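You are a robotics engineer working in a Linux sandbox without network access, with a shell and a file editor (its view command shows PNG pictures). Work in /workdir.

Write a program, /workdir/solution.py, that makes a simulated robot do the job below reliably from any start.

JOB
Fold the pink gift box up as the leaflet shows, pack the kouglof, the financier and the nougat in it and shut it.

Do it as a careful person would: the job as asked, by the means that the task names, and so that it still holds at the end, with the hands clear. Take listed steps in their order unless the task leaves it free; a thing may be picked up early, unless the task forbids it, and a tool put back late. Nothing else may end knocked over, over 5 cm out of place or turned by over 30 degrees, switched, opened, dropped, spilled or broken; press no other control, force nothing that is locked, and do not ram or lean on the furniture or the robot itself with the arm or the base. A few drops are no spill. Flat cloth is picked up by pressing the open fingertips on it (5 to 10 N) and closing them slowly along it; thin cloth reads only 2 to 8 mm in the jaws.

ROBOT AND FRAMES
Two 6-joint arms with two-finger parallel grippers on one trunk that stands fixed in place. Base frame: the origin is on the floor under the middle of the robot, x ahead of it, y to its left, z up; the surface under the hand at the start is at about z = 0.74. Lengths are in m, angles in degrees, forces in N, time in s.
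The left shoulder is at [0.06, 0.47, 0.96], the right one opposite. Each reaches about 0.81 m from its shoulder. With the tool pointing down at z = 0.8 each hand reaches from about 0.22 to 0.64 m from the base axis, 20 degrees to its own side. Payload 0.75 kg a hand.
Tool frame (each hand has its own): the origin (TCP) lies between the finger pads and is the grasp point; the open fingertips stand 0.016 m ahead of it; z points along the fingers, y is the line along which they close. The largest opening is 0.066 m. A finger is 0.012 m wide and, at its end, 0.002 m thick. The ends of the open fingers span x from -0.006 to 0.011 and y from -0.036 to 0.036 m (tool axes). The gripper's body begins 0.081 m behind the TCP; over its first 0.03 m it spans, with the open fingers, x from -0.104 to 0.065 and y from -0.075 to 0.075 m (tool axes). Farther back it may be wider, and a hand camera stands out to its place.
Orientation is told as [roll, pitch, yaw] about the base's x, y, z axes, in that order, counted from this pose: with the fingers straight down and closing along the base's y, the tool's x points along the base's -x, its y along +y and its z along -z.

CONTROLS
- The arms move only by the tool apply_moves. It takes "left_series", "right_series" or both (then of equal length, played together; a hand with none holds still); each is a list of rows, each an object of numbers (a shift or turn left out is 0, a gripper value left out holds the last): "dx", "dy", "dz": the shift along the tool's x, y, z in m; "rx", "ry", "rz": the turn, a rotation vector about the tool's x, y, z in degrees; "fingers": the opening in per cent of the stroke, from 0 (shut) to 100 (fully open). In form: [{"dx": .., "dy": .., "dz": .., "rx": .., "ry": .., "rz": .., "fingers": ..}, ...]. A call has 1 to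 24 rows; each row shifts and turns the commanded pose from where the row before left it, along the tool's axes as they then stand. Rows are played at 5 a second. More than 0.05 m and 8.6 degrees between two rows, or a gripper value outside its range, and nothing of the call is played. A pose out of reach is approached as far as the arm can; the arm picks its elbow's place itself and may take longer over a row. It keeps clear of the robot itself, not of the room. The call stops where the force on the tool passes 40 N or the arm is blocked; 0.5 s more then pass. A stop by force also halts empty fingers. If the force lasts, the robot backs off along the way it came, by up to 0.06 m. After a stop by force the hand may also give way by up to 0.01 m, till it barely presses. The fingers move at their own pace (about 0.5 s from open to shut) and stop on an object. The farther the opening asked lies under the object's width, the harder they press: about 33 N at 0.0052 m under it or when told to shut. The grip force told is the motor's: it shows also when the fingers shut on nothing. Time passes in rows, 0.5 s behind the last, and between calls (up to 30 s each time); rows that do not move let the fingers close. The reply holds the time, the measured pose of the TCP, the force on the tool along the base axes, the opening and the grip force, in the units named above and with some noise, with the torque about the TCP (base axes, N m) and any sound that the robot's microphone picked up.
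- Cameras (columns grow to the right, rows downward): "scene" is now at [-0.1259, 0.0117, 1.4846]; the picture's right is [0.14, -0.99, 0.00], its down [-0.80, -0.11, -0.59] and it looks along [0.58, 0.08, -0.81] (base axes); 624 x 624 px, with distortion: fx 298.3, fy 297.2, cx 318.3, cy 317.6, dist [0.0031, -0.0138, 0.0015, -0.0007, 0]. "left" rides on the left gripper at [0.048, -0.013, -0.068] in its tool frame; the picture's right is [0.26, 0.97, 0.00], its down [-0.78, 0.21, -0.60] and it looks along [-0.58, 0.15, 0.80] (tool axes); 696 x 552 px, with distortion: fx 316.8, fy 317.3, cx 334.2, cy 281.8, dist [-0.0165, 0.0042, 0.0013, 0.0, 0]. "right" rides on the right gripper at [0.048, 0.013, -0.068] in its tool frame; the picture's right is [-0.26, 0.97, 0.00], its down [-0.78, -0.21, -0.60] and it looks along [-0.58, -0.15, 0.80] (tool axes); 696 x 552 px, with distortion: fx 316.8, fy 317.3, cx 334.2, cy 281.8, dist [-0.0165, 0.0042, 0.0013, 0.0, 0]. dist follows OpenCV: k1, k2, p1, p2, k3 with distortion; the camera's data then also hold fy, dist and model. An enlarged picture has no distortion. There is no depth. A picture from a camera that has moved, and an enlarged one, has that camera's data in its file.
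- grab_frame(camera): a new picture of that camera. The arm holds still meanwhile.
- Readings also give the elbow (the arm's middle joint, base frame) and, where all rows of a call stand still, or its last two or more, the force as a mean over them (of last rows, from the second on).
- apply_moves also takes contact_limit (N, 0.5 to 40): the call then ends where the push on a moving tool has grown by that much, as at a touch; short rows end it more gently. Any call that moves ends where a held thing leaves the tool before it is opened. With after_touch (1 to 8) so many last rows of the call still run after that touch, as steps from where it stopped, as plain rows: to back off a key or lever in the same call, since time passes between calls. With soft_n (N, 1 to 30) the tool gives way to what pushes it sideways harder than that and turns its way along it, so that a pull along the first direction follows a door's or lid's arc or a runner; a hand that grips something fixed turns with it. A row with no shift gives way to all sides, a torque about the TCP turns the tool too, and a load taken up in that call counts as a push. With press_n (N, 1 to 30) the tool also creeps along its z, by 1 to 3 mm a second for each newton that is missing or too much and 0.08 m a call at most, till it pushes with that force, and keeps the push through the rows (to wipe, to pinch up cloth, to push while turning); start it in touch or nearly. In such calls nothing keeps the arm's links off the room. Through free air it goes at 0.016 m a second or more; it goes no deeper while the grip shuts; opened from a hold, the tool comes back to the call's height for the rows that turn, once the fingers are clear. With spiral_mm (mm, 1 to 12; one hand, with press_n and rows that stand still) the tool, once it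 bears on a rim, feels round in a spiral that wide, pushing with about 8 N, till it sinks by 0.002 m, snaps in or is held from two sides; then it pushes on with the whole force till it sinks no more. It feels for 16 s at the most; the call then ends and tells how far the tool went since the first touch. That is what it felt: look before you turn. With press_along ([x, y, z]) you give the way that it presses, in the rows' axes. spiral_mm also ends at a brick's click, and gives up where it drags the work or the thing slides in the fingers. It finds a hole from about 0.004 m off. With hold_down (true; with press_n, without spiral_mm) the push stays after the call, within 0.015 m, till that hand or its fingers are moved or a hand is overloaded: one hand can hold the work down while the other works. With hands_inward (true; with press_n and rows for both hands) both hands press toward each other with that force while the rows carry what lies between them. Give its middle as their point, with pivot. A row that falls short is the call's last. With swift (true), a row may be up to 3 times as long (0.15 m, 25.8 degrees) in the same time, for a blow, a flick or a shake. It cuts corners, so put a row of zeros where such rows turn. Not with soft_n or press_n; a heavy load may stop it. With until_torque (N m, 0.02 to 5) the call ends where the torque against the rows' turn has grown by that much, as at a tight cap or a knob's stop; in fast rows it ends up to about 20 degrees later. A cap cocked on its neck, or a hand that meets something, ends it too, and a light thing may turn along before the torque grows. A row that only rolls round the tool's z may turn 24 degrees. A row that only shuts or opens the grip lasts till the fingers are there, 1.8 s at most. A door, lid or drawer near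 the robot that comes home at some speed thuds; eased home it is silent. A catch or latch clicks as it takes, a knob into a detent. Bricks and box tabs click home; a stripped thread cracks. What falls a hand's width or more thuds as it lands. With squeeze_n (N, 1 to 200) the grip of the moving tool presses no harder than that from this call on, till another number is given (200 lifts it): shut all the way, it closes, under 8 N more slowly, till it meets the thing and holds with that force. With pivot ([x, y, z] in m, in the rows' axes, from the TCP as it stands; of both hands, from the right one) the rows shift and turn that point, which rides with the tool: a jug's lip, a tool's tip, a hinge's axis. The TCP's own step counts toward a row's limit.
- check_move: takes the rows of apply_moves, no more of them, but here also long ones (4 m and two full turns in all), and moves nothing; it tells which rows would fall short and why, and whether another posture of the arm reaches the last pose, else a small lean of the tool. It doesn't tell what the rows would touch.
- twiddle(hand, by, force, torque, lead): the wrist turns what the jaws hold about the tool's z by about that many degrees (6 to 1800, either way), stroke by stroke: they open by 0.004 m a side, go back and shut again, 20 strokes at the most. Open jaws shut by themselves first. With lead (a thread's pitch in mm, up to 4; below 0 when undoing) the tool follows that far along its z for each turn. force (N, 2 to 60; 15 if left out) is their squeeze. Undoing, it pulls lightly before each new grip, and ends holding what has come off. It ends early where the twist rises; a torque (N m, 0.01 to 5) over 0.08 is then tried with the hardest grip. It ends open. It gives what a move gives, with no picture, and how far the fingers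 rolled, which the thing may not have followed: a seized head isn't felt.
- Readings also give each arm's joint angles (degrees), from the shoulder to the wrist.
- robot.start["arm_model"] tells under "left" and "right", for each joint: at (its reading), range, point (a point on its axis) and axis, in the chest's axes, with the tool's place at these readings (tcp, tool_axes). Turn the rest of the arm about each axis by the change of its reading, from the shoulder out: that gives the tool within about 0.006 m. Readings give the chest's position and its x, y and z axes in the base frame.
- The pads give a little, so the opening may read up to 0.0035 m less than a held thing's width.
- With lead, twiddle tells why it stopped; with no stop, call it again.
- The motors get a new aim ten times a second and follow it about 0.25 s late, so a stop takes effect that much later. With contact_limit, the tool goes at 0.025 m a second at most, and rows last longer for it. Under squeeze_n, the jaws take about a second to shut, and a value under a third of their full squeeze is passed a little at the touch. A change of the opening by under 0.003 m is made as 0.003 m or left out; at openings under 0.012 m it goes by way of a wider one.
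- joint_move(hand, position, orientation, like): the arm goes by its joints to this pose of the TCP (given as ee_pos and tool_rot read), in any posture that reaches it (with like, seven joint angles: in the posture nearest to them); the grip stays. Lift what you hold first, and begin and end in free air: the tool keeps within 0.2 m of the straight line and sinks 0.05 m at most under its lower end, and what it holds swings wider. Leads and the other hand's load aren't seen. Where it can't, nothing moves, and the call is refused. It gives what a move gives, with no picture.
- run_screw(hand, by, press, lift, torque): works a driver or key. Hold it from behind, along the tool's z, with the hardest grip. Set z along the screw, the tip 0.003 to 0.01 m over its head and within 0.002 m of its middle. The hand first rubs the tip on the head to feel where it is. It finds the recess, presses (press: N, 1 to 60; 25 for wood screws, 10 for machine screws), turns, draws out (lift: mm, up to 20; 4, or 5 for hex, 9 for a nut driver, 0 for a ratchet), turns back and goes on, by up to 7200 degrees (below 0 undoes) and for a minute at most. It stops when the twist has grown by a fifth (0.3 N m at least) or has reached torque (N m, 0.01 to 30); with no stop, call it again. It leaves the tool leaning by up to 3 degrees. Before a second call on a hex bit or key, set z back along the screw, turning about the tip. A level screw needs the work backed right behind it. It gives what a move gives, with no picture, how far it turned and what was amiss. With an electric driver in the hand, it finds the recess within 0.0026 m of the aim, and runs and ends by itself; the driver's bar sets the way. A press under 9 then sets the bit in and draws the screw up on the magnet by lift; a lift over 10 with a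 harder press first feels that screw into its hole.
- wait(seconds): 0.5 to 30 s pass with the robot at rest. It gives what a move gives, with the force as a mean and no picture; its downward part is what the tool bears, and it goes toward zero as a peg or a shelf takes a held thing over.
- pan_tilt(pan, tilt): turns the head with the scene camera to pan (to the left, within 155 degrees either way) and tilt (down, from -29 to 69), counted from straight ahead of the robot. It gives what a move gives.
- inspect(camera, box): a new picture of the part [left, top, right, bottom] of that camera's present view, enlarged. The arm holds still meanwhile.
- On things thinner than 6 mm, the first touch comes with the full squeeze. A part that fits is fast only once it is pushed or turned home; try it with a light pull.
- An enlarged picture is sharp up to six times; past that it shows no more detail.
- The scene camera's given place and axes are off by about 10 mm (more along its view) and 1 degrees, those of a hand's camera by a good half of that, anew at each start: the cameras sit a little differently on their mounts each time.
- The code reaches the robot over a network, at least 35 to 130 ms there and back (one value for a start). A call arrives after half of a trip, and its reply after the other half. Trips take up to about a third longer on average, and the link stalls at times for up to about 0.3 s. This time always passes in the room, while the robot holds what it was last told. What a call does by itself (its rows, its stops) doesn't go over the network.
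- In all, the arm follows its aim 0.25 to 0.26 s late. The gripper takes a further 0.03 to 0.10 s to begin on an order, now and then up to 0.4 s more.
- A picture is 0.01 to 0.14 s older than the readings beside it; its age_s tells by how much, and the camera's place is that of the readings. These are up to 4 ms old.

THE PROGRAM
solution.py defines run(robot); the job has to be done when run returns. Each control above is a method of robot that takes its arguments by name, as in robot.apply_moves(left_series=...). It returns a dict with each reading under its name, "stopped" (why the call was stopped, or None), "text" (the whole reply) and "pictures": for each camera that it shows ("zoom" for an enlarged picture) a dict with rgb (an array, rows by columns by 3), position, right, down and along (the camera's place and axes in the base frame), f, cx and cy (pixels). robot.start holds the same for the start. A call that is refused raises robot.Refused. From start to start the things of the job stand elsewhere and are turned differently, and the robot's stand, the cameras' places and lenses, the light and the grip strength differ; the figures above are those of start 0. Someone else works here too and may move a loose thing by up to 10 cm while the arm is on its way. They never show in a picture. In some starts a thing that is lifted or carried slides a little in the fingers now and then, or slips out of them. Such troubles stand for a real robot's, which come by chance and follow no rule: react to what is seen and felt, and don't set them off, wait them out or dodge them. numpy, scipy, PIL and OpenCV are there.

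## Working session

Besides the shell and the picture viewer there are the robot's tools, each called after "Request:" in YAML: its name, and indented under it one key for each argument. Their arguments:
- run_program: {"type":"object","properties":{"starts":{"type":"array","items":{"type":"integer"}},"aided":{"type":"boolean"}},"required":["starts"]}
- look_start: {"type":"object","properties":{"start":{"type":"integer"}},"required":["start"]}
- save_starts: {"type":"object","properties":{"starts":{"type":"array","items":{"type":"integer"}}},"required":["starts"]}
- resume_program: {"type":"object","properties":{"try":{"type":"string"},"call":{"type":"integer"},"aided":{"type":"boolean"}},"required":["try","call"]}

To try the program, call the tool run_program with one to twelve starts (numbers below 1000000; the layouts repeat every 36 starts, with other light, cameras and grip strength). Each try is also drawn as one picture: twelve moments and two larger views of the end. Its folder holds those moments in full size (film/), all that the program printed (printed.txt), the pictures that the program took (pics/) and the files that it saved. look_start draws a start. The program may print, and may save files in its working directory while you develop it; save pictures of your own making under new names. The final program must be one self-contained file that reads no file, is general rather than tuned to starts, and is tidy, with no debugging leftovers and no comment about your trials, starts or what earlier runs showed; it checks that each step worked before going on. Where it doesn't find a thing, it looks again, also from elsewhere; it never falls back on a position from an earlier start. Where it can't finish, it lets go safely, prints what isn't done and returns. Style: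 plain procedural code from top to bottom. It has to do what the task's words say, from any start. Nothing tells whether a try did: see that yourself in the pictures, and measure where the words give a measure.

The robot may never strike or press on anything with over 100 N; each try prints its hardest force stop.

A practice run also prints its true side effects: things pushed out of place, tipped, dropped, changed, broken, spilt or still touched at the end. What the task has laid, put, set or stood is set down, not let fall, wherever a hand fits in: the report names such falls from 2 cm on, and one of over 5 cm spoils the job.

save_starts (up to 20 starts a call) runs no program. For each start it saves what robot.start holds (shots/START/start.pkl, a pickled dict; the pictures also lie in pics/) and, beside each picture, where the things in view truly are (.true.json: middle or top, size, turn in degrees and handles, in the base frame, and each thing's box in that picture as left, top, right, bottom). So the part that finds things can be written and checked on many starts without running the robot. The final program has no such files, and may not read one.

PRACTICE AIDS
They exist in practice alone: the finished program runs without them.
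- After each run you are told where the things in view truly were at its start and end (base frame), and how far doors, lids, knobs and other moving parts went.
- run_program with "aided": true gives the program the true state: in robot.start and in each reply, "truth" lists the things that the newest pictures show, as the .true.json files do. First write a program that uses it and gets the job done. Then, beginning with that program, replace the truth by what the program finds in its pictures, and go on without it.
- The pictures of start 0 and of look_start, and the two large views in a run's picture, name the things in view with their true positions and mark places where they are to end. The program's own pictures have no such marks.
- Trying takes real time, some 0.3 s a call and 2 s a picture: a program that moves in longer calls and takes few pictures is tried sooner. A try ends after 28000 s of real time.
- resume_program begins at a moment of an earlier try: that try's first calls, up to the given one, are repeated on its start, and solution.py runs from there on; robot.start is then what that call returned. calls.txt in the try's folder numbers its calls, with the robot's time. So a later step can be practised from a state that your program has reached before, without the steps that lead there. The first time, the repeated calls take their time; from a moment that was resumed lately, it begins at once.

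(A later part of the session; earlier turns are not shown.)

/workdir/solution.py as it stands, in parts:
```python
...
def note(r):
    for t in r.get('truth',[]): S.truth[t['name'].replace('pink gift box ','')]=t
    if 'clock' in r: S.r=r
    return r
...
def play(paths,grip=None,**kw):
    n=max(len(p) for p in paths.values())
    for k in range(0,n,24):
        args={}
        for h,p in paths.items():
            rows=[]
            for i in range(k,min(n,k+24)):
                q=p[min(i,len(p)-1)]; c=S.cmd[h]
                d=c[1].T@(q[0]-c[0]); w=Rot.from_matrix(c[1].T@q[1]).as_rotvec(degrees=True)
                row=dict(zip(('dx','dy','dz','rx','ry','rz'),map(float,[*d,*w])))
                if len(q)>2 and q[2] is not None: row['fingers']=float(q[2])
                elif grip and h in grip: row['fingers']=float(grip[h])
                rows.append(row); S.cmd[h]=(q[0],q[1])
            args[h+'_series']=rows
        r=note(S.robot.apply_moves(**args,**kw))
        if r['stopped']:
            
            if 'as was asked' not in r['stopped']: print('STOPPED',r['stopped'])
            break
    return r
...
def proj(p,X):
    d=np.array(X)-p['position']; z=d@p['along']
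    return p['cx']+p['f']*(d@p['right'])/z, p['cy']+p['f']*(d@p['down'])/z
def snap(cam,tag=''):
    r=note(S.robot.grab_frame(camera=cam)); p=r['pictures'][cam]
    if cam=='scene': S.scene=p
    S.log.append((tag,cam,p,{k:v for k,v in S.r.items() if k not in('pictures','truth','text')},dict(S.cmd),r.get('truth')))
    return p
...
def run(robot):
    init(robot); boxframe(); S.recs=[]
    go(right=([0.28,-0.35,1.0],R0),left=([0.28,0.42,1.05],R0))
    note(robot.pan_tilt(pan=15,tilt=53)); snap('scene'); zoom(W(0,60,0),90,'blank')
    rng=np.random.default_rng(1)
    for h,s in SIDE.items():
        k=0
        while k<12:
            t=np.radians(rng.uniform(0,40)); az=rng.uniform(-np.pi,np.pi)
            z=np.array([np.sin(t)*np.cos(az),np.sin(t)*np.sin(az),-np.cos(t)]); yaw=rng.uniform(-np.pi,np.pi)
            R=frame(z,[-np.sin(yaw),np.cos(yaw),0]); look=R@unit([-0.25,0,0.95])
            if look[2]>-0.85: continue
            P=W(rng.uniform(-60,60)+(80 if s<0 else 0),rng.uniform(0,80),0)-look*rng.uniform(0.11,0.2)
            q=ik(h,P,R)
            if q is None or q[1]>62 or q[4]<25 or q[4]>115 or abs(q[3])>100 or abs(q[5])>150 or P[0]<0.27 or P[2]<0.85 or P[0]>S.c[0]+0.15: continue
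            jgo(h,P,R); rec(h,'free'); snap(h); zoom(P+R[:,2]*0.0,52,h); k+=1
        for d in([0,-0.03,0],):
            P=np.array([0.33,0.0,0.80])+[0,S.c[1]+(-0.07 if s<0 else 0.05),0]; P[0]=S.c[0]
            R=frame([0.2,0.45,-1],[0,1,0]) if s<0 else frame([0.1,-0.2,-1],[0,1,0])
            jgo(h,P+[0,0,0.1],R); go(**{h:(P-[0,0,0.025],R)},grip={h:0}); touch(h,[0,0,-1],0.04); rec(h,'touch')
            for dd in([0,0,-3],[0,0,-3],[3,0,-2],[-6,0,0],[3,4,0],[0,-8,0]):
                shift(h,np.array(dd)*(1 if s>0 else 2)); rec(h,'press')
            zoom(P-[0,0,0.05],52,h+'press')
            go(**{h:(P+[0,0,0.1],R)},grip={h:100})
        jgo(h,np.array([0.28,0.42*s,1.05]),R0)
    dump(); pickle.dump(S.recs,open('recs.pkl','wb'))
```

View /tmp/r.png

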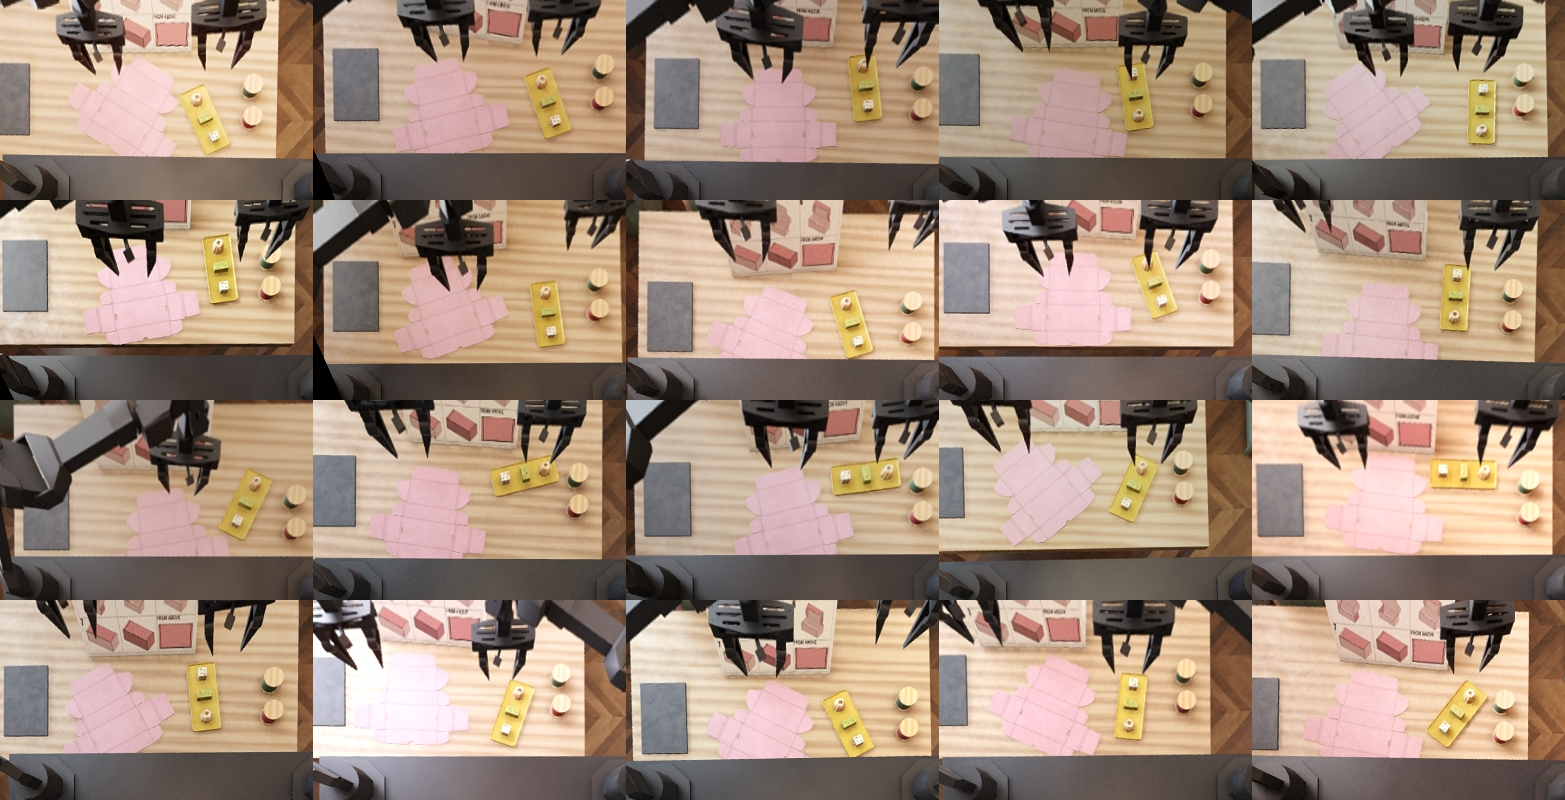

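```bash
mkdir -p /workdir/src; cd /workdir/src; cat > a_base.py <<'E'
"""Fold the pink gift box, pack the three cakes in it and shut it.

Lengths are in mm, angles in degrees, forces in N.  A pose is a pair: the point
midway between the fingertips, and the tool's axes as the columns of a matrix.
The box frame has u to the right along the box, v toward the lid and z up.
"""
import itertools
import math
from types import SimpleNamespace

import cv2
import numpy as np
from scipy.optimize import least_squares
from scipy.spatial.transform import Rotation

X, Y, Z = np.eye(3)
HANDS = {"left": 1, "right": -1}
TABLE = 740.0
CARD = 3.0

state = SimpleNamespace()


class Trouble(Exception):
    """A step did not go as planned."""


# ---------------------------------------------------------------- geometry

def vec(*values):
    return np.array(values, float)


def unit(v):
    return np.asarray(v, float) / np.linalg.norm(v)


def sin(angle):
    return math.sin(math.radians(angle))


def cos(angle):
    return math.cos(math.radians(angle))


def wrap(angle, period=360):
    return (angle + period / 2) % period - period / 2


def turn(axis, angle):
    """Rotation about a unit axis."""
    return cv2.Rodrigues(np.asarray(axis, float) * math.radians(angle))[0]


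def rotation_vector(matrix):
    return Rotation.from_matrix(matrix).as_rotvec(degrees=True)


def tool_axes(shaft, closing):
    """Tool axes for a hand that stands along `shaft` from its tips and closes along `closing`."""
    z = -unit(shaft)
    y = unit(closing - z * (closing @ z))
    return np.column_stack([np.cross(y, z), y, z])


def direction(azimuth, tilt):
    """Unit vector that leans by `tilt` from the vertical toward `azimuth`."""
    return vec(sin(tilt) * cos(azimuth), sin(tilt) * sin(azimuth), cos(tilt))


# ---------------------------------------------------------------- arm model

UPPER_ARM, ELBOW_SET, FOREARM = math.hypot(300, 60), math.degrees(math.atan2(60, 300)), 300.0
WRIST_TO_TIPS = 215.7
TCP_TO_TIPS = 16.0
FLANGE = np.array([[0, 0, 1.0], [0, 1, 0], [-1, 0, 0]])
TOOL_DOWN = np.diag([-1.0, 1, -1])
JOINT_LOW = vec(-170, -100, 8, -165, 8, -170)
JOINT_HIGH = vec(170, 68, 172, 165, 123, 170)
STIFFNESS = vec(1500, 5300, 3500, 1000, 1200, 500)  # N mm per degree
FRICTION = vec(0.25, 0.6, 0.5, 0.1, 0.1, 0.35)      # degrees by which a moving joint trails
OPEN = 66.0


def shoulder(hand):
    return vec(60, 470 * HANDS[hand], 960)


def chain(hand, q):
    """Pose of the tool, and a point on and the direction of each joint's axis."""
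    side, base = HANDS[hand], shoulder(hand)
    waist = turn(Z, -side * q[0])
    elbow = base + waist @ turn(Y, q[1] + ELBOW_SET) @ Z * UPPER_ARM
    forearm = waist @ turn(Y, q[1] + q[2] - 90)
    wrist = elbow + forearm[:, 0] * FOREARM
    rolled = forearm @ turn(X, -side * q[3])
    bent = rolled @ turn(Y, q[4])
    axes = bent @ turn(X, -side * q[5]) @ FLANGE
    pivots = np.array([base, base, elbow, wrist, wrist, wrist])
    lines = np.array([-side * Z, waist[:, 1], waist[:, 1], -side * forearm[:, 0], rolled[:, 1], -side * bent[:, 0]])
    return (wrist + axes[:, 2] * WRIST_TO_TIPS, axes), pivots, lines


def forward(hand, q):
    return chain(hand, q)[0]


def inverse(hand, pose):
    """Joint angles for a pose; NaN where the arm is too short."""
    side = HANDS[hand]
    wrist = pose[0] - pose[1][:, 2] * WRIST_TO_TIPS - shoulder(hand)
    cosine = (wrist @ wrist - UPPER_ARM ** 2 - FOREARM ** 2) / (2 * UPPER_ARM * FOREARM)
    if cosine > 1:
        return np.full(6, np.nan)
    azimuth, bend = math.degrees(math.atan2(wrist[1], wrist[0])), math.degrees(math.acos(cosine))
    lean = math.degrees(math.atan2(math.hypot(*wrist[:2]), wrist[2])
                        - math.atan2(FOREARM * sin(bend), UPPER_ARM + FOREARM * cosine))
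    m = (turn(Z, azimuth) @ turn(Y, lean + bend - 90)).T @ pose[1] @ FLANGE.T
    roll, pitch, spin = np.degrees([math.atan2(m[1, 0], -m[2, 0]), math.acos(np.clip(m[0, 0], -1, 1)),
                                    math.atan2(m[0, 1], m[0, 2])])
    return vec(-side * azimuth, lean - ELBOW_SET, bend + ELBOW_SET, -side * roll, pitch, -side * spin)


def reachable(hand, pose, margin=0.0):
    q = inverse(hand, pose) - state.arms[hand].offset
    return bool(np.all((q > JOINT_LOW + margin) & (q < JOINT_HIGH - margin)))


# ---------------------------------------------------------------- motion

def call(name, **arguments):
    reply = getattr(state.robot, name)(**arguments)
    if "left_ee_pos" in reply:
        state.reading = reply
    return reply


def read_pose(hand):
    axes = Rotation.from_euler("xyz", state.reading[hand + "_tool_rot"], degrees=True).as_matrix() @ TOOL_DOWN
    return 1000 * np.array(state.reading[hand + "_ee_pos"]) + axes[:, 2] * TCP_TO_TIPS, axes


def read_joints(hand):
    return inverse(hand, read_pose(hand))


def actual(hand):
    """Where the tool really is: the readings corrected by the calibration."""
    return forward(hand, read_joints(hand) + state.arms[hand].offset)


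def force(hand):
    return np.array(state.reading[hand + "_ft_force"])


def gap(hand):
    return 1000 * state.reading[hand + "_finger_gap"]


def new_arm(hand):
    """offset: true minus read joint angles; sag: read minus commanded; way: each joint's last direction."""
    return SimpleNamespace(offset=np.zeros(6), sag=np.zeros(6), way=np.zeros(6), command=read_pose(hand),
                           aim=read_pose(hand), joints=read_joints(hand), push=np.zeros(3), opening=OPEN)


def key(point, axes, opening=None, push=(0, 0, 0)):
    """A waypoint: a pose, the opening there, and the force that the tips are to exert there."""
    return SimpleNamespace(pose=(np.asarray(point, float), axes), opening=opening, push=np.asarray(push, float))


def between(a, b, share):
    twist = rotation_vector(a[1].T @ b[1])
    return a[0] + (b[0] - a[0]) * share, a[1] @ turn(twist, share)


def distance(a, b, step, angle):
    """The number of rows that it takes from pose a to pose b."""
    return max(np.linalg.norm(b[0] - a[0]) / step, np.linalg.norm(rotation_vector(a[1].T @ b[1])) / angle)


def interpolate(hand, keys, step, angle):
    arm = state.arms[hand]
    last, rows = key(*arm.aim, arm.opening, arm.push), []
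    for k in keys:
        opening = last.opening if k.opening is None else k.opening
        count = max(1, math.ceil(max(distance(last.pose, k.pose, step, angle), abs(opening - last.opening) / 25,
                                     np.linalg.norm(k.push - last.push) / 5) - 1e-6))
        for share in np.arange(1, count + 1) / count:
            rows.append(key(*between(last.pose, k.pose, share), last.opening + (opening - last.opening) * share,
                            last.push + (k.push - last.push) * share))
        last = rows[-1]
    return rows


def compensate(hand, row):
    """The pose to command so that the soft, sticky joints come to this row and exert its force."""
    arm = state.arms[hand]
    if not reachable(hand, row.pose):
        raise Trouble("the %s arm does not reach %s" % (hand, np.round(row.pose[0])))
    q = inverse(hand, row.pose)
    _, pivots, lines = chain(hand, q)
    give = np.cross(lines, row.pose[0] - pivots) @ row.push / STIFFNESS
    change = q - arm.joints + give - getattr(arm, "give", 0)
    arm.way = np.clip(arm.way + change / 0.06, -1, 1)
    arm.joints, arm.give, arm.aim, arm.push, arm.opening = q, give, row.pose, row.push, row.opening
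    return forward(hand, q - arm.offset - arm.sag + arm.way * FRICTION + give)


def series(hand, poses, openings):
    arm, rows = state.arms[hand], []
    for (point, axes), opening in zip(poses, openings):
        start, frame = arm.command
        shift = frame.T @ (point - start - (axes[:, 2] - frame[:, 2]) * TCP_TO_TIPS) / 1000
        values = [*shift, *rotation_vector(frame.T @ axes), np.clip(100 * opening / OPEN, 0, 100)]
        rows.append(dict(zip(("dx", "dy", "dz", "rx", "ry", "rz", "fingers"), map(float, values))))
        arm.command = point, axes
    return rows


def resume_from_here(hand):
    arm = state.arms[hand]
    arm.command, arm.aim, arm.push, arm.give = read_pose(hand), actual(hand), np.zeros(3), 0
    arm.joints, arm.way = inverse(hand, arm.aim), np.zeros(6)


def play(paths, **options):
    """Play rows, given for one hand or both, in calls of at most 24."""
    count = max(map(len, paths.values()))
    poses, openings = {hand: [] for hand in paths}, {hand: [] for hand in paths}
    plan = {hand: [rows[min(i, len(rows) - 1)] for i in range(count)] for hand, rows in paths.items()}
    for hand, rows in plan.items():
        for row in rows:
            if not reachable(hand, row.pose):
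                raise Trouble("the %s arm does not reach %s" % (hand, np.round(row.pose[0])))
    last = {hand: state.arms[hand].command for hand in paths}
    for i in range(count):
        goal = {hand: compensate(hand, plan[hand][i]) for hand in paths}
        parts = max(1, math.ceil(max(distance(last[hand], goal[hand], 46, 8.2) for hand in paths)))
        for hand, part in itertools.product(paths, range(1, parts + 1)):
            poses[hand].append(between(last[hand], goal[hand], part / parts))
            openings[hand].append(plan[hand][i].opening)
        last = goal
    for first in range(0, max(map(len, poses.values())), 24):
        rows = {hand + "_series": series(hand, poses[hand][first:first + 24], openings[hand][first:first + 24])
                for hand in paths}
        stopped = call("apply_moves", **rows, **options)["stopped"]
        if stopped:
            for hand in paths:
                resume_from_here(hand)
            raise Trouble("a move was stopped: " + stopped)


def move(hand, *keys, step=30.0, angle=7.0, **options):
    """Go through waypoints on straight lines, by at most `step` and `angle` a row."""
    play({hand: interpolate(hand, keys, step, angle)}, **options)


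def swing(hand, goal):
    """Rows that go to a waypoint by the joints, which is safe from the wrist's limits."""
    arm = state.arms[hand]
    if not reachable(hand, goal.pose):
        raise Trouble("the %s arm does not reach %s" % (hand, np.round(goal.pose[0])))
    start, end = inverse(hand, arm.aim), inverse(hand, goal.pose)
    probes = [forward(hand, start + (end - start) * share) for share in np.linspace(0, 1, 9)]
    count = max(1, math.ceil(8 * max(distance(a, b, 36, 7.2) for a, b in zip(probes, probes[1:]))))
    opening = arm.opening if goal.opening is None else goal.opening
    return [key(*forward(hand, start + (end - start) * share), opening) for share in np.arange(1, count + 1) / count]


def settle(hand, tolerance=1.2):
    """In free air: learn how the joints sag here, and make up for it."""
    arm = state.arms[hand]
    for _ in range(3):
        if np.linalg.norm(actual(hand)[0] - arm.aim[0]) < tolerance:
            return
        reached = read_joints(hand) + arm.offset
        arm.sag = arm.sag + reached - arm.joints
        arm.joints = reached
        play({hand: [key(*arm.aim, arm.opening)] * 2})
E
cat > b_see.py <<'E'


# ---------------------------------------------------------------- box model

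def panel_table():
    """Each panel's parent, a point on its hinge, the way it points and its outline, on the flat blank."""
    def mirrored(half):
        return half + [(-u, v) for u, v in reversed(half)]

    panels = {
        "floor": (None, (0, 0), (0, 1), mirrored([(108.2, -51.5), (108.2, 51.5)])),
        "front": ("floor", (0, -51.5), (0, -1),
                  mirrored([(4, -98.6), (9, -102.5), (11, -108.8), (105.3, -108.8), (105.3, -51.5)])),
        "back": ("floor", (0, 51.5), (0, 1), mirrored([(105.3, 51.5), (105.3, 109.3)])),
        "lid": ("back", (0, 109.3), (0, 1), mirrored([(97.3, 109.3), (97.3, 209)])),
        "flap": ("lid", (0, 209), (0, 1),
                 mirrored([(92.2, 209), (92.2, 238), (89.5, 249), (82, 257.5), (70, 260.8)])),
    }
    ear = [(105.3, 54.3), (148.5, 54.3), (152.5, 58), (152.5, 91), (127.3, 105.2), (105.3, 106.7)]
    wing = [(97.3, 111.5), (105, 113), (117, 119.5), (130, 132.5), (145.7, 154.5), (145.7, 185.5), (97.3, 202)]
    for side, s in (("left", -1), ("right", 1)):
        for name, parent, hinge, outline in (
                ("front ear", "front", 105.3, [(u, -v) for u, v in reversed(ear)]),
                ("back ear", "back", 105.3, ear),
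                ("wing", "lid", 97.3, wing),
                ("outer", "floor", 108.2, [(108.2, -52.5), (166.3, -52.5), (166.3, 52.5), (108.2, 52.5)]),
                ("top", side + " outer", 166.3, [(166.3, -48.5), (173.2, -48.5), (173.2, 48.5), (166.3, 48.5)]),
                ("inner", side + " top", 173.2, [(173.2, -48.3), (229, -46), (229, -9.5), (231.5, -9.5),
                                                 (231.5, 9.5), (229, 9.5), (229, 46), (173.2, 48.3)])):
            panels[side + " " + name] = (parent, (s * hinge, 0), (s, 0), [(s * u, v) for u, v in outline[::s]])
    return {name: SimpleNamespace(parent=parent, hinge=vec(*hinge, CARD / 2), outward=vec(*outward, 0),
                                  outline=np.array([(u, v, CARD / 2) for u, v in outline]))
            for name, (parent, hinge, outward, outline) in panels.items()}


PANELS = panel_table()
HINGES = list(PANELS)[1:]


def placements(box):
    """For each panel, the rotation and shift that take it from the flat blank into the room."""
    placed = {"floor": (turn(Z, box["yaw"]), vec(box["x"], box["y"], TABLE))}
    for name in HINGES:
        panel = PANELS[name]
        axes, shift = placed[panel.parent]
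        fold = turn(vec(panel.outward[1], -panel.outward[0], 0), box[name])
        placed[name] = axes @ fold, shift + axes @ (panel.hinge - fold @ panel.hinge)
    return placed


def flat_box(x, y, yaw):
    return {"x": x, "y": y, "yaw": yaw, **dict.fromkeys(HINGES, 0.0)}


def corners(box):
    return [PANELS[name].outline @ axes.T + shift for name, (axes, shift) in placements(box).items()]


def at(u, v, z):
    """A point of the box frame, in the room."""
    return vec(state.box["x"], state.box["y"], TABLE) + along(u, v, z)


def along(u, v, z):
    """A direction of the box frame, in the room."""
    return turn(Z, state.box["yaw"]) @ vec(u, v, z)


def border_samples(spacing=5.0):
    """Points on the panels' borders: their panel's number, place and direction on the flat blank."""
    samples = []
    for number, panel in enumerate(PANELS.values()):
        for a, b in zip(panel.outline, np.roll(panel.outline, -1, axis=0)):
            count = int(np.linalg.norm(b - a) / spacing)
            samples += [(number, *(a + (b - a) * (i + 0.5) / count), *unit(b - a)) for i in range(count)]
    samples = np.array(samples)
    return samples[:, 0].astype(int), samples[:, 1:4], samples[:, 4:]


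BORDER_PANEL, BORDER_POINT, BORDER_WAY = border_samples()


def border(box, eye, chosen=slice(None)):
    """Border points on the faces that look toward `eye`, and the border's direction at each."""
    placed = placements(box).values()
    axes = np.array([p[0] for p in placed])[BORDER_PANEL[chosen]]
    points = np.einsum("nij,nj->ni", axes, BORDER_POINT[chosen]) + np.array([p[1] for p in placed])[BORDER_PANEL[chosen]]
    facing = np.sign(np.sum((eye - points) * axes[:, :, 2], axis=1, keepdims=True))
    return points + axes[:, :, 2] * facing * CARD / 2, np.einsum("nij,nj->ni", axes, BORDER_WAY[chosen])


# ---------------------------------------------------------------- pictures

def as_view(picture, camera):
    """A picture with its lens and told place; for a hand's camera also its place in the tool."""
    left, _, right = np.linalg.svd(np.array([picture["right"], picture["down"], picture["along"]]).T)
    rgb = cv2.GaussianBlur(picture["rgb"].astype(np.float32), (0, 0), 0.7)
    view = SimpleNamespace(camera=camera, rgb=rgb, told=(1000 * np.array(picture["position"]), left @ right),
                           focal=vec(picture["f"], picture.get("fy", picture["f"])),
                           centre=vec(picture["cx"], picture["cy"]), dist=picture.get("dist", [0] * 5))
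    if camera in HANDS:
        point, axes = read_pose(camera)
        view.joints = read_joints(camera)
        view.told = axes.T @ (view.told[0] - point), axes.T @ view.told[1]
    view.pose = camera_pose(view)
    return view


def camera_pose(view, mount=None, offset=None):
    mount = state.mounts[view.camera] if mount is None else mount
    point, axes = view.told[0] + view.told[1] @ mount[3:], view.told[1] @ turn(mount[:3], 1)
    if view.camera not in HANDS:
        return point, axes
    tips, tool = forward(view.camera, view.joints + (state.arms[view.camera].offset if offset is None else offset))
    return tips + tool @ point, tool @ axes


def project(view, points, pose=None):
    origin, axes = pose or view.pose
    local = (points - origin) @ axes
    x, y = np.moveaxis(np.clip(local[..., :2] / np.maximum(local[..., 2:], 1), -1.8, 1.8), -1, 0)
    k1, k2, p1, p2, k3 = view.dist
    r2 = np.minimum(x * x + y * y, 2.4)
    gain = 1 + k1 * r2 + k2 * r2 ** 2 + k3 * r2 ** 3
    return view.centre + view.focal * np.stack([x * gain + 2 * p1 * x * y + p2 * (r2 + 2 * x * x),
                                                y * gain + p1 * (r2 + 2 * y * y) + 2 * p2 * x * y], -1)


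def sample(image, pixels):
    pixels = pixels.astype(np.float32)
    return cv2.remap(image, pixels[..., 0], pixels[..., 1], cv2.INTER_LINEAR, borderMode=cv2.BORDER_CONSTANT)


def photograph(camera):
    return as_view(call("grab_frame", camera=camera)["pictures"][camera], camera)


def close_up(points, margin=25):
    """An enlarged picture of the head camera that holds these points."""
    pixels = project(state.overview, np.asarray(points))
    low, high = pixels.min(0), pixels.max(0)
    size = state.overview.rgb.shape[0]
    half = int(min(max(52, (high - low).max() / 2 + margin / 3), size / 2 - 1))
    u, v = np.clip((low + high) / 2, half, size - half).astype(int).tolist()
    reply = call("inspect", camera="scene", box=[u - half, v - half, u + half, v + half])
    return as_view(reply["pictures"]["zoom"], "scene")


def blueness(rgb):
    return np.log((rgb[..., 2] + 8) / (rgb[..., 1] + 8))


def pink_score(rgb):
    """+1 on the card's pink, -1 on wood and gold, 0 on what is dark or grey."""
    redness = np.log((rgb[..., 0] + 8) / (rgb[..., 1] + 8))
    blue, lit = blueness(rgb), rgb[..., 0] > 105
    needed = 0.085 * np.clip((255 - rgb[..., 1]) / 35, 0.2, 1)
    pink = lit & (blue > -0.085) & (redness > needed) & (redness + blue > needed * 1.15)
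    return pink.astype(np.float32) - (lit & (blue < -0.1))


def silhouette(outlines, shape):
    mask = np.zeros(shape[:2], np.uint8)
    for outline in outlines:
        cv2.fillPoly(mask, [np.round(outline * 8).astype(np.int32)], 1, shift=3)
    return mask


def search(view, box, reach, turns, cell=4.0):
    """The shift and turn on the table that lay the box's silhouette best on the pink in a picture."""
    eye, size = view.pose[0], int(310 / cell)
    span = int(reach / cell) + size
    grid = np.arange(-span, span + 1) * cell
    gx, gy = np.meshgrid(box["x"] + grid, box["y"] + grid)
    score = pink_score(sample(view.rgb, project(view, np.dstack([gx, gy, np.full_like(gx, TABLE + CARD)]))))
    found = []
    for yaw in box["yaw"] + np.asarray(turns):
        shadows = [eye[:2] + (c[:, :2] - eye[:2]) * (eye[2] - TABLE - CARD) / (eye[2] - c[:, 2:])
                   for c in corners({**box, "yaw": yaw})]
        inside = silhouette([(s - (box["x"], box["y"])) / cell + size for s in shadows], (2 * size + 1,) * 2)
        around = cv2.dilate(inside, np.ones((13, 13), np.uint8))
        template = 2 * inside.astype(np.float32) - around
        _, best, _, (i, j) = cv2.minMaxLoc(cv2.matchTemplate(score, template, cv2.TM_CCORR))
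        found.append((best / around.sum(), grid[i + size], grid[j + size], yaw))
    quality, dx, dy, yaw = max(found)
    return {**box, "x": box["x"] + dx, "y": box["y"] + dy, "yaw": yaw}, quality


def find_edges(view, box, reach, pose=None):
    """Where the pink ends near the box's predicted silhouette: sample numbers, pixels and normals."""
    pose = pose or view.pose
    points, ways = border(box, pose[0])
    pixels = project(view, points, pose)
    tangent = project(view, points + ways, pose) - pixels
    normals = tangent[:, ::-1] * (1, -1) / (np.linalg.norm(tangent, axis=1, keepdims=True) + 1e-9)
    outlines = [np.linspace(c, np.roll(c, -1, axis=0), 4, endpoint=False, axis=1).reshape(-1, 3) for c in corners(box)]
    mask = silhouette([project(view, o, pose) for o in outlines], view.rgb.shape)
    scale = view.focal[0] / np.maximum((points - pose[0]) @ pose[1][:, 2], 40)[:, None]

    def covered(millimetres):
        return sample(mask, (pixels + normals * scale * millimetres)[None])[0] > 0

    normals *= np.where(covered(3) & ~covered(-3), -1, 1)[:, None]
    free = covered(-3) & ~covered(3) & ~covered(6)
    steps = np.arange(-reach - 4, reach + 4.1, 0.5)
    colours = sample(view.rgb, pixels[:, None] + normals[:, None] * steps[:, None])
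    blue, score = blueness(colours), pink_score(colours)
    valid = (score[:, :-16] > 0) & (colours[:, 16:, 0] > 100) & (blue[:, :-16] - blue[:, 16:] > 0.045)
    strength = np.where(valid, colours[:, 6:-10, 2] - colours[:, 10:-6, 2] + 60 * (blue[:, 5:-11] - blue[:, 11:-5]), 0)
    weights = np.maximum(strength - 0.75 * strength.max(1, keepdims=True), 0)
    weights *= np.abs(np.arange(weights.shape[1]) - strength.argmax(1)[:, None]) < 4
    chosen = np.flatnonzero(free & (strength.max(1) > 7))
    shift = weights[chosen] @ steps[8:-8] / weights[chosen].sum(1)
    return chosen, pixels[chosen] + normals[chosen] * shift[:, None], normals[chosen]


def edge_errors(view, box, edges, pose=None):
    pose = pose or view.pose
    chosen, pixels, normals = edges
    return np.sum((project(view, border(box, pose[0], chosen)[0], pose) - pixels) * normals, axis=1)


def robust_fit(errors, spread, noise):
    """Parameters, near zero by `spread`, that make the errors small; outliers count little."""
    def residuals(x):
        e = errors(x * spread) / noise
        return np.r_[np.sign(e) * np.sqrt(np.log1p(e * e)), x]

    return least_squares(residuals, np.zeros(len(spread)), diff_step=None, max_nfev=15, xtol=1e-4).x * spread


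def fit_box(view, box, spreads, reaches=(16, 8, 4, 3)):
    """Fit the named entries of the box to a picture; also tell which border samples agree."""
    names, spread, start = list(spreads), vec(*spreads.values()), dict(box)
    for reach in reaches:
        edges = find_edges(view, box, reach)
        if len(edges[0]) < 12:
            return start, []

        def changed(x):
            return {**start, **{name: start[name] + d for name, d in zip(names, x)}}

        box = changed(robust_fit(lambda x: edge_errors(view, changed(x), edges), spread, max(1.0, reach / 4)))
    return box, edges[0][np.abs(edge_errors(view, box, edges)) < 1.5]


def fit_camera(view, box, reaches):
    """The camera's pose as the flat blank's outline tells it, and the edges that tell so."""
    pose = view.pose
    for reach in reaches:
        edges = find_edges(view, box, reach, pose)
        if len(edges[0]) < 30:
            return None

        def changed(x, start=pose):
            return start[0] + x[3:], start[1] @ turn(x[:3], 1)

        pose = changed(robust_fit(lambda x: edge_errors(view, box, edges, changed(x)), vec(3, 3, 3, 15, 15, 15),
                                  max(0.7, reach / 5)))
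    good = np.abs(edge_errors(view, box, edges, pose)) < 1.5
    return tuple(part[good] for part in edges) if good.sum() > max(30, 0.6 * len(good)) else None
E
cat > c_cal.py <<'E'


# ---------------------------------------------------------------- calibration

MOUNT_SPREAD = {"scene": vec(1, 1, 1, 8, 8, 12), "left": vec(0.6, 0.6, 0.6, 4, 4, 6), "right": vec(0.6, 0.6, 0.6, 4, 4, 6)}
OFFSET_SPREAD = vec(1.5, 1.5, 1.5, 3, 3, 3)


def park_key(hand):
    return key((270, 430 * HANDS[hand], 985), TOOL_DOWN, OPEN)


def find_blank():
    """Look for the flat blank on the whole table."""
    for _ in range(3):
        state.overview = photograph("scene")
        box, quality = search(state.overview, flat_box(360, 160, -90), 260, range(-180, 180, 4))
        if quality > 0.3:
            return box
    raise Trouble("the flat box is not in sight")


def survey_poses(hand, count):
    """Poses, as unlike as may be, from which a hand's camera looks down on the blank."""
    far = max(540, max(c[:, 0].max() for c in corners(state.box)) - 20)
    found = []
    for (u, v), azimuth, tilt, spin in itertools.product(((-130, 50), (0, 110), (130, 50)), range(0, 360, 45),
                                                         (12, 30, 46), range(0, 360, 45)):
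        axes = tool_axes(direction(azimuth, tilt), direction(spin, 90))
        look = axes @ unit((-0.3, 0, 0.95))
        if look[2] > -0.78:
            continue
        pose = at(u, v, 0) + look * 135 / look[2], axes
        wrist = pose[0] - axes[:, 2] * WRIST_TO_TIPS
        q = inverse(hand, pose)
        if (reachable(hand, pose, 14) and abs(q[3]) < 95 and q[4] > 25 and pose[0][0] > 235
                and max(wrist[0], pose[0][0] + 60) + 50 < far and np.linalg.norm(wrist - shoulder(hand)) > 260):
            found.append(q)
    if len(found) < 3 * count:
        raise Trouble("the %s hand cannot look at the blank" % hand)
    found = np.array(found)
    scaled = found / (25, 35, 60, 35, 35, 90)
    picked = [np.argmin(np.abs(scaled - np.median(scaled, axis=0)).sum(1))]
    while len(picked) < count:
        picked.append(np.argmax(np.linalg.norm(scaled[:, None] - scaled[picked], axis=2).min(1)))
    return [forward(hand, q) for q in sorted(found[picked], key=lambda q: q[5] + q[3] / 2)]


def adjust(shots):
    """Fit the joints' offsets, the cameras' mounts and the blank's place to all edges seen so far."""
    cameras, boxes = list(state.mounts), list({id(box): box for _, box, _ in shots}.values())
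    spread = np.r_[np.concatenate([MOUNT_SPREAD[c] for c in cameras]), OFFSET_SPREAD, OFFSET_SPREAD,
                   np.tile((30, 30, 4), len(boxes))]
    starts = [vec(box["x"], box["y"], box["yaw"]) for box in boxes]

    def apply(x):
        state.mounts = dict(zip(cameras, x[:18].reshape(3, 6)))
        for hand, offset in zip(HANDS, x[18:30].reshape(2, 6)):
            state.arms[hand].offset = offset
        for box, start, change in zip(boxes, starts, x[30:].reshape(-1, 3)):
            box["x"], box["y"], box["yaw"] = start + change
        for view, _, _ in shots:
            view.pose = camera_pose(view)

    def errors(x):
        apply(x)
        return np.concatenate([edge_errors(*shot) for shot in shots])

    rough = least_squares(lambda x: np.r_[errors(x * spread) / 3, x], np.zeros(len(spread)), loss="soft_l1",
                          max_nfev=12).x
    apply(least_squares(lambda x: np.r_[errors(x * spread) / 1.5, x / 2], rough, loss="cauchy", max_nfev=8).x * spread)
    return [np.median(np.abs(edge_errors(*shot))) for shot in shots]


def survey_shot(view, box):
    """Match one picture with the flat blank, though its camera's place is known only roughly."""
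    told = view.pose
    seen, _ = search(view, box, 70, range(-12, 13, 2))
    back = turn(Z, box["yaw"] - seen["yaw"])
    view.pose = back @ (told[0] - (seen["x"], seen["y"], 0)) + (box["x"], box["y"], 0), back @ told[1]
    edges = fit_camera(view, box, (24, 14, 8, 4, 3))
    view.pose = told
    return edges and (view, box, edges)


def calibrate(hand):
    """Learn where the hand really is from how its camera sees the flat blank."""
    arm = state.arms[hand]
    box = find_blank()
    shots = [survey_shot(close_up(np.vstack(corners(box))), box)]
    state.box = box
    for pose in survey_poses(hand, 8):
        play({hand: swing(hand, key(*pose, OPEN)) + [key(*pose, OPEN)]})
        shots.append(survey_shot(photograph(hand), box))
    play({hand: swing(hand, park_key(hand))})
    state.shots += [shot for shot in shots if shot]
    misfits = adjust(state.shots)
    print(hand, np.round(misfits, 2), [len(s[2][0]) for s in state.shots], np.round(arm.offset, 2), np.round(state.mounts[hand], 1))
    state.overview.pose = camera_pose(state.overview)
    for name, other in state.arms.items():
        other.joints = inverse(name, other.aim)
        other.aim = forward(name, other.joints + other.offset - getattr(other, "known", 0))
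        other.joints, other.known = inverse(name, other.aim), other.offset


def begin(robot):
    state.robot, state.reading, state.shots = robot, robot.start, []
    state.arms = {hand: new_arm(hand) for hand in HANDS}
    state.mounts = {camera: np.zeros(6) for camera in MOUNT_SPREAD}
    play({hand: swing(hand, park_key(hand)) for hand in HANDS})
    call("pan_tilt", pan=10, tilt=53)
E
cat > dbg.py <<'E'


# ---- development aids
import pickle, base64, zlib, time
np.set_printoptions(linewidth=200, suppress=True, precision=1)
D = SimpleNamespace(n=0, log=[], views=[], truth={}, last=[], t0=time.time())
_call = call
def call(name, **arguments):
    r = _call(name, **arguments); D.n += 1
    if r.get('pictures'):
        D.last = r.get('truth', [])
        for t in D.last: D.truth[t['name'].replace('pink gift box ', '')] = t
    if name == 'apply_moves':
        D.log.append((D.n, [k[:-7] for k in arguments if k.endswith('_series')], {h: (a.command, a.aim, a.push, a.way.copy(), a.sag.copy(), a.offset.copy(), a.opening) for h, a in state.arms.items()},
                      {k: v for k, v in r.items() if k not in ('pictures', 'truth', 'text')}))
        if r.get('sound') or r.get('sounds'): print('   SOUND call', D.n, r.get('sound') or r.get('sounds'))
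        elif any(w in r['text'] for w in ('click', 'thud', 'crack', 'heard')): print('   SOUND call', D.n, [l for l in r['text'].split('\n') if any(w in l for w in ('click', 'thud', 'crack', 'heard'))])
    return r
_as_view = as_view
def as_view(picture, camera):
    v = _as_view(picture, camera)
    D.views.append((D.n, camera, picture, {k: x for k, x in state.reading.items() if k not in ('pictures', 'truth', 'text')}, dict(getattr(state, 'box', {})), D.last, dict(state.mounts), {h: a.offset for h, a in state.arms.items()}))
    return v
def dump():
    pickle.dump((D.log, D.views), open('log.pkl', 'wb'))
def mark(name):
    s = {k: v for k, v in vars(state).items() if k not in ('robot', 'reading', 'shots')}
    if 'overview' in s: s['overview'] = SimpleNamespace(**{**vars(s['overview']), 'rgb': np.zeros((624, 1, 1), 'u1')})
    open('mark_%s.txt' % name, 'w').write(base64.b64encode(zlib.compress(pickle.dumps((D.n, s)))).decode())
    print('MARK', name, 'call', D.n, 'clock', state.reading.get('clock'), 'real %.0f' % (time.time() - D.t0))
def restore(robot):
    D.n, s = pickle.loads(zlib.decompress(base64.b64decode(RESUME)))
    vars(state).update(s); state.robot = robot; state.shots = []; state.reading = robot.start
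    if 'left_ee_pos' not in robot.start: call('wait', seconds=0.5)
NAMES = {'front wall': 'front', 'back wall': 'back', 'tuck flap': 'flap'}
for _s in ('left', 'right'): NAMES.update({_s + ' outer wall': _s + ' outer', _s + ' wall top': _s + ' top', _s + ' inner wall': _s + ' inner', _s + ' lid wing': _s + ' wing'})
def truth_box(last=None, box=None):
    b = dict(box if box is not None else state.box); last = D.last if last is None else last
    for t in last:
        n = t['name'].replace('pink gift box ', '')
        if n == 'pink gift box': b['x'], b['y'], b['yaw'], b['tilt'] = t['centre'][0] * 1000, t['centre'][1] * 1000, t['yaw'], t['tilt']
        if 'now' in t and NAMES.get(n, n) in PANELS: b[NAMES.get(n, n)] = t['now']
    return b
def short(b):
    return '(%.0f %.0f %.1f%s) ' % (b['x'], b['y'], b['yaw'], ' tilt %s' % b['tilt'] if b.get('tilt') else '') + ', '.join('%s %.0f' % (''.join(w[0] for w in h.split()) if ' ' in h else h, b[h]) for h in HINGES if abs(b[h]) > 1.4)
def peek(tag, points=None, keep=True):
    v = close_up(np.vstack(corners(state.box)) if points is None else points, 40)
    b = truth_box(); print('#%d' % D.n, tag, short(b))
    if keep: state.box = b
    return v
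def tell(hand, tag=''):
    a = state.arms[hand]; B = turn(Z, state.box['yaw']); p, R = actual(hand)
    print('   ', tag, hand[0], 'tip', B.T @ (p - at(0, 0, 0)), 'err', B.T @ (p - a.aim[0]), 'F', B.T @ force(hand), 'gap %.1f %.1fN' % (gap(hand), state.reading[hand + '_finger_force']))
E
cat > mk.sh <<'E'
#!/bin/bash
# mk.sh [-r RUNDIR MARK] files...
cd /workdir/src
R="RESUME = None"
if [ "$1" = "-r" ]; then d=$(ls -d /workdir/runs/$2* | head -1); R="RESUME = '$(cat $d/mark_$3.txt)'"; grep "MARK $3 " $d/printed.txt; shift 3; fi
{ cat [a-c]_*.py; cat $(ls [d-y]_*.py 2>/dev/null) /dev/null; cat dbg.py; echo "$R"; cat "$@"; } > ../solution.py
python3 -m py_compile ../solution.py
E
chmod +x mk.sh; cat > t1.py <<'E'
def run(robot):
    try:
        begin(robot)
        calibrate('left'); calibrate('right')
        print(short(state.box), state.mounts['scene']); mark('cal'); peek('truth')
        for hand,u in(('left',-60),('right',60)):
            for az,tilt,cl in((0,0,X),(180 if u<0 else 0,45,Y),(-90,35,X),(90,25,X)):
                R=tool_axes(along(*direction(az,tilt)),along(*(cl if cl is Y else -X)))
                if not reachable(hand,(at(u,20,0),R),6): R=R@turn(Z,180)
                if not reachable(hand,(at(u,20,-15),R),6) or at(u,20,0)[0]<(340 if az==-90 else 250): continue
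                play({hand:swing(hand,key(at(u,20,130),R,0))}); move(hand,key(at(u,20,25),R),step=20); tell(hand,'free'); settle(hand); tell(hand,'settled')
                move(hand,key(at(u,20,3),R),step=5); tell(hand,'down')
                move(hand,key(at(u,20,3),R,push=(0,0,-8)),step=5); tell(hand,'press %d %d'%(az,tilt))
                move(hand,key(at(u,20,20),R),key(at(u,20,130),R))
            play({hand:swing(hand,park_key(hand))})
        peek('end')
    finally: dump()
E
./mk.sh t1.py; cat > off.py <<'E'
import sys,glob
src=open('/workdir/solution.py').read(); exec(src)
def load(run):
    d=sorted(glob.glob('/workdir/runs/%s*'%run))[0]; return pickle.load(open(d+'/log.pkl','rb'))
E
cat > o1.py <<'E'
exec(open('off.py').read())
import json
for s in range(20):
    d=pickle.load(open(f'/workdir/shots/{s}/start.pkl','rb'))
    t=json.load(open(glob.glob(f'/workdir/shots/{s}/pics/*scene.true.json')[0]))['things']
    state.reading=d; state.arms={h:new_arm(h) for h in HANDS}; state.mounts={c:np.zeros(6) for c in MOUNT_SPREAD}
    t0=time.time(); v=as_view(d['pictures']['scene'],'scene'); box,q=search(v,flat_box(360,160,-90),260,range(-180,180,4)); t1=time.time()
    state.box=box; n=[]
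    for h in HANDS:
        try: n.append(len(survey_poses(h,8)))
        except Trouble as e: n.append(0)
    sh=survey_shot(as_view(d['pictures']['left'],'left'),box)
    print(s,short(box),'%.2f'%q,short(truth_box(t,box)),n,sh and len(sh[2][0]),'%.1f %.1f'%(t1-t0,time.time()-t1))
E
python3 o1.py
```

```text
0 (360 216 -122.0)  0.90 (347 216 -121.0)  [8, 8] 177 0.3 0.2
1 (348 156 -78.0)  0.87 (319 148 -77.0)  [8, 8] 215 0.2 0.2
2 (316 92 -90.0)  0.89 (326 110 -89.0)  [8, 8] 247 0.2 0.2
3 (308 184 -98.0)  0.85 (305 180 -99.0)  [8, 8] 187 0.3 0.2
4 (344 200 -54.0)  0.83 (347 188 -55.0)  [8, 0] 204 0.2 0.2
5 (404 136 -82.0)  0.85 (388 157 -80.0)  [8, 8] 258 0.3 0.2
6 (360 148 -70.0)  0.86 (376 142 -71.0)  [8, 8] 253 0.2 0.2
7 (244 160 -114.0)  0.68 (244 147 -112.0)  [8, 8] 180 0.2 0.3
8 (380 164 -90.0)  0.83 (377 146 -91.0)  [8, 8] 229 0.4 0.2
9 (256 188 -94.0)  0.69 (247 174 -94.0)  [8, 8] 96 0.2 0.2
10 (232 16 -78.0)  0.61 (218 32 -80.0)  [8, 8] 176 0.2 0.2
11 (320 244 -98.0)  0.88 (318 246 -98.0)  [8, 8] 240 0.3 0.2
12 (312 32 -78.0)  0.77 (285 36 -77.0)  [8, 8] 215 0.2 0.2
13 (448 252 -50.0)  0.93 (455 234 -52.0)  [8, 0] 256 0.3 0.2
14 (364 176 -98.0)  0.90 (346 164 -97.0)  [8, 8] 171 0.3 0.2
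15 (332 228 -62.0)  0.79 (313 247 -62.0)  [8, 0] 204 0.3 0.2
16 (384 304 -90.0)  0.70 (381 310 -92.0)  [8, 0] 125 0.3 0.2
17 (268 164 -118.0)  0.71 (264 135 -117.0)  [8, 8] 213 0.3 0.2
18 (364 280 -114.0)  0.90 (353 270 -114.0)  [8, 0] 203 0.3 0.2
19 (300 260 -102.0)  0.82 (295 251 -100.0)  [8, 8] 146 0.2 0.2
```

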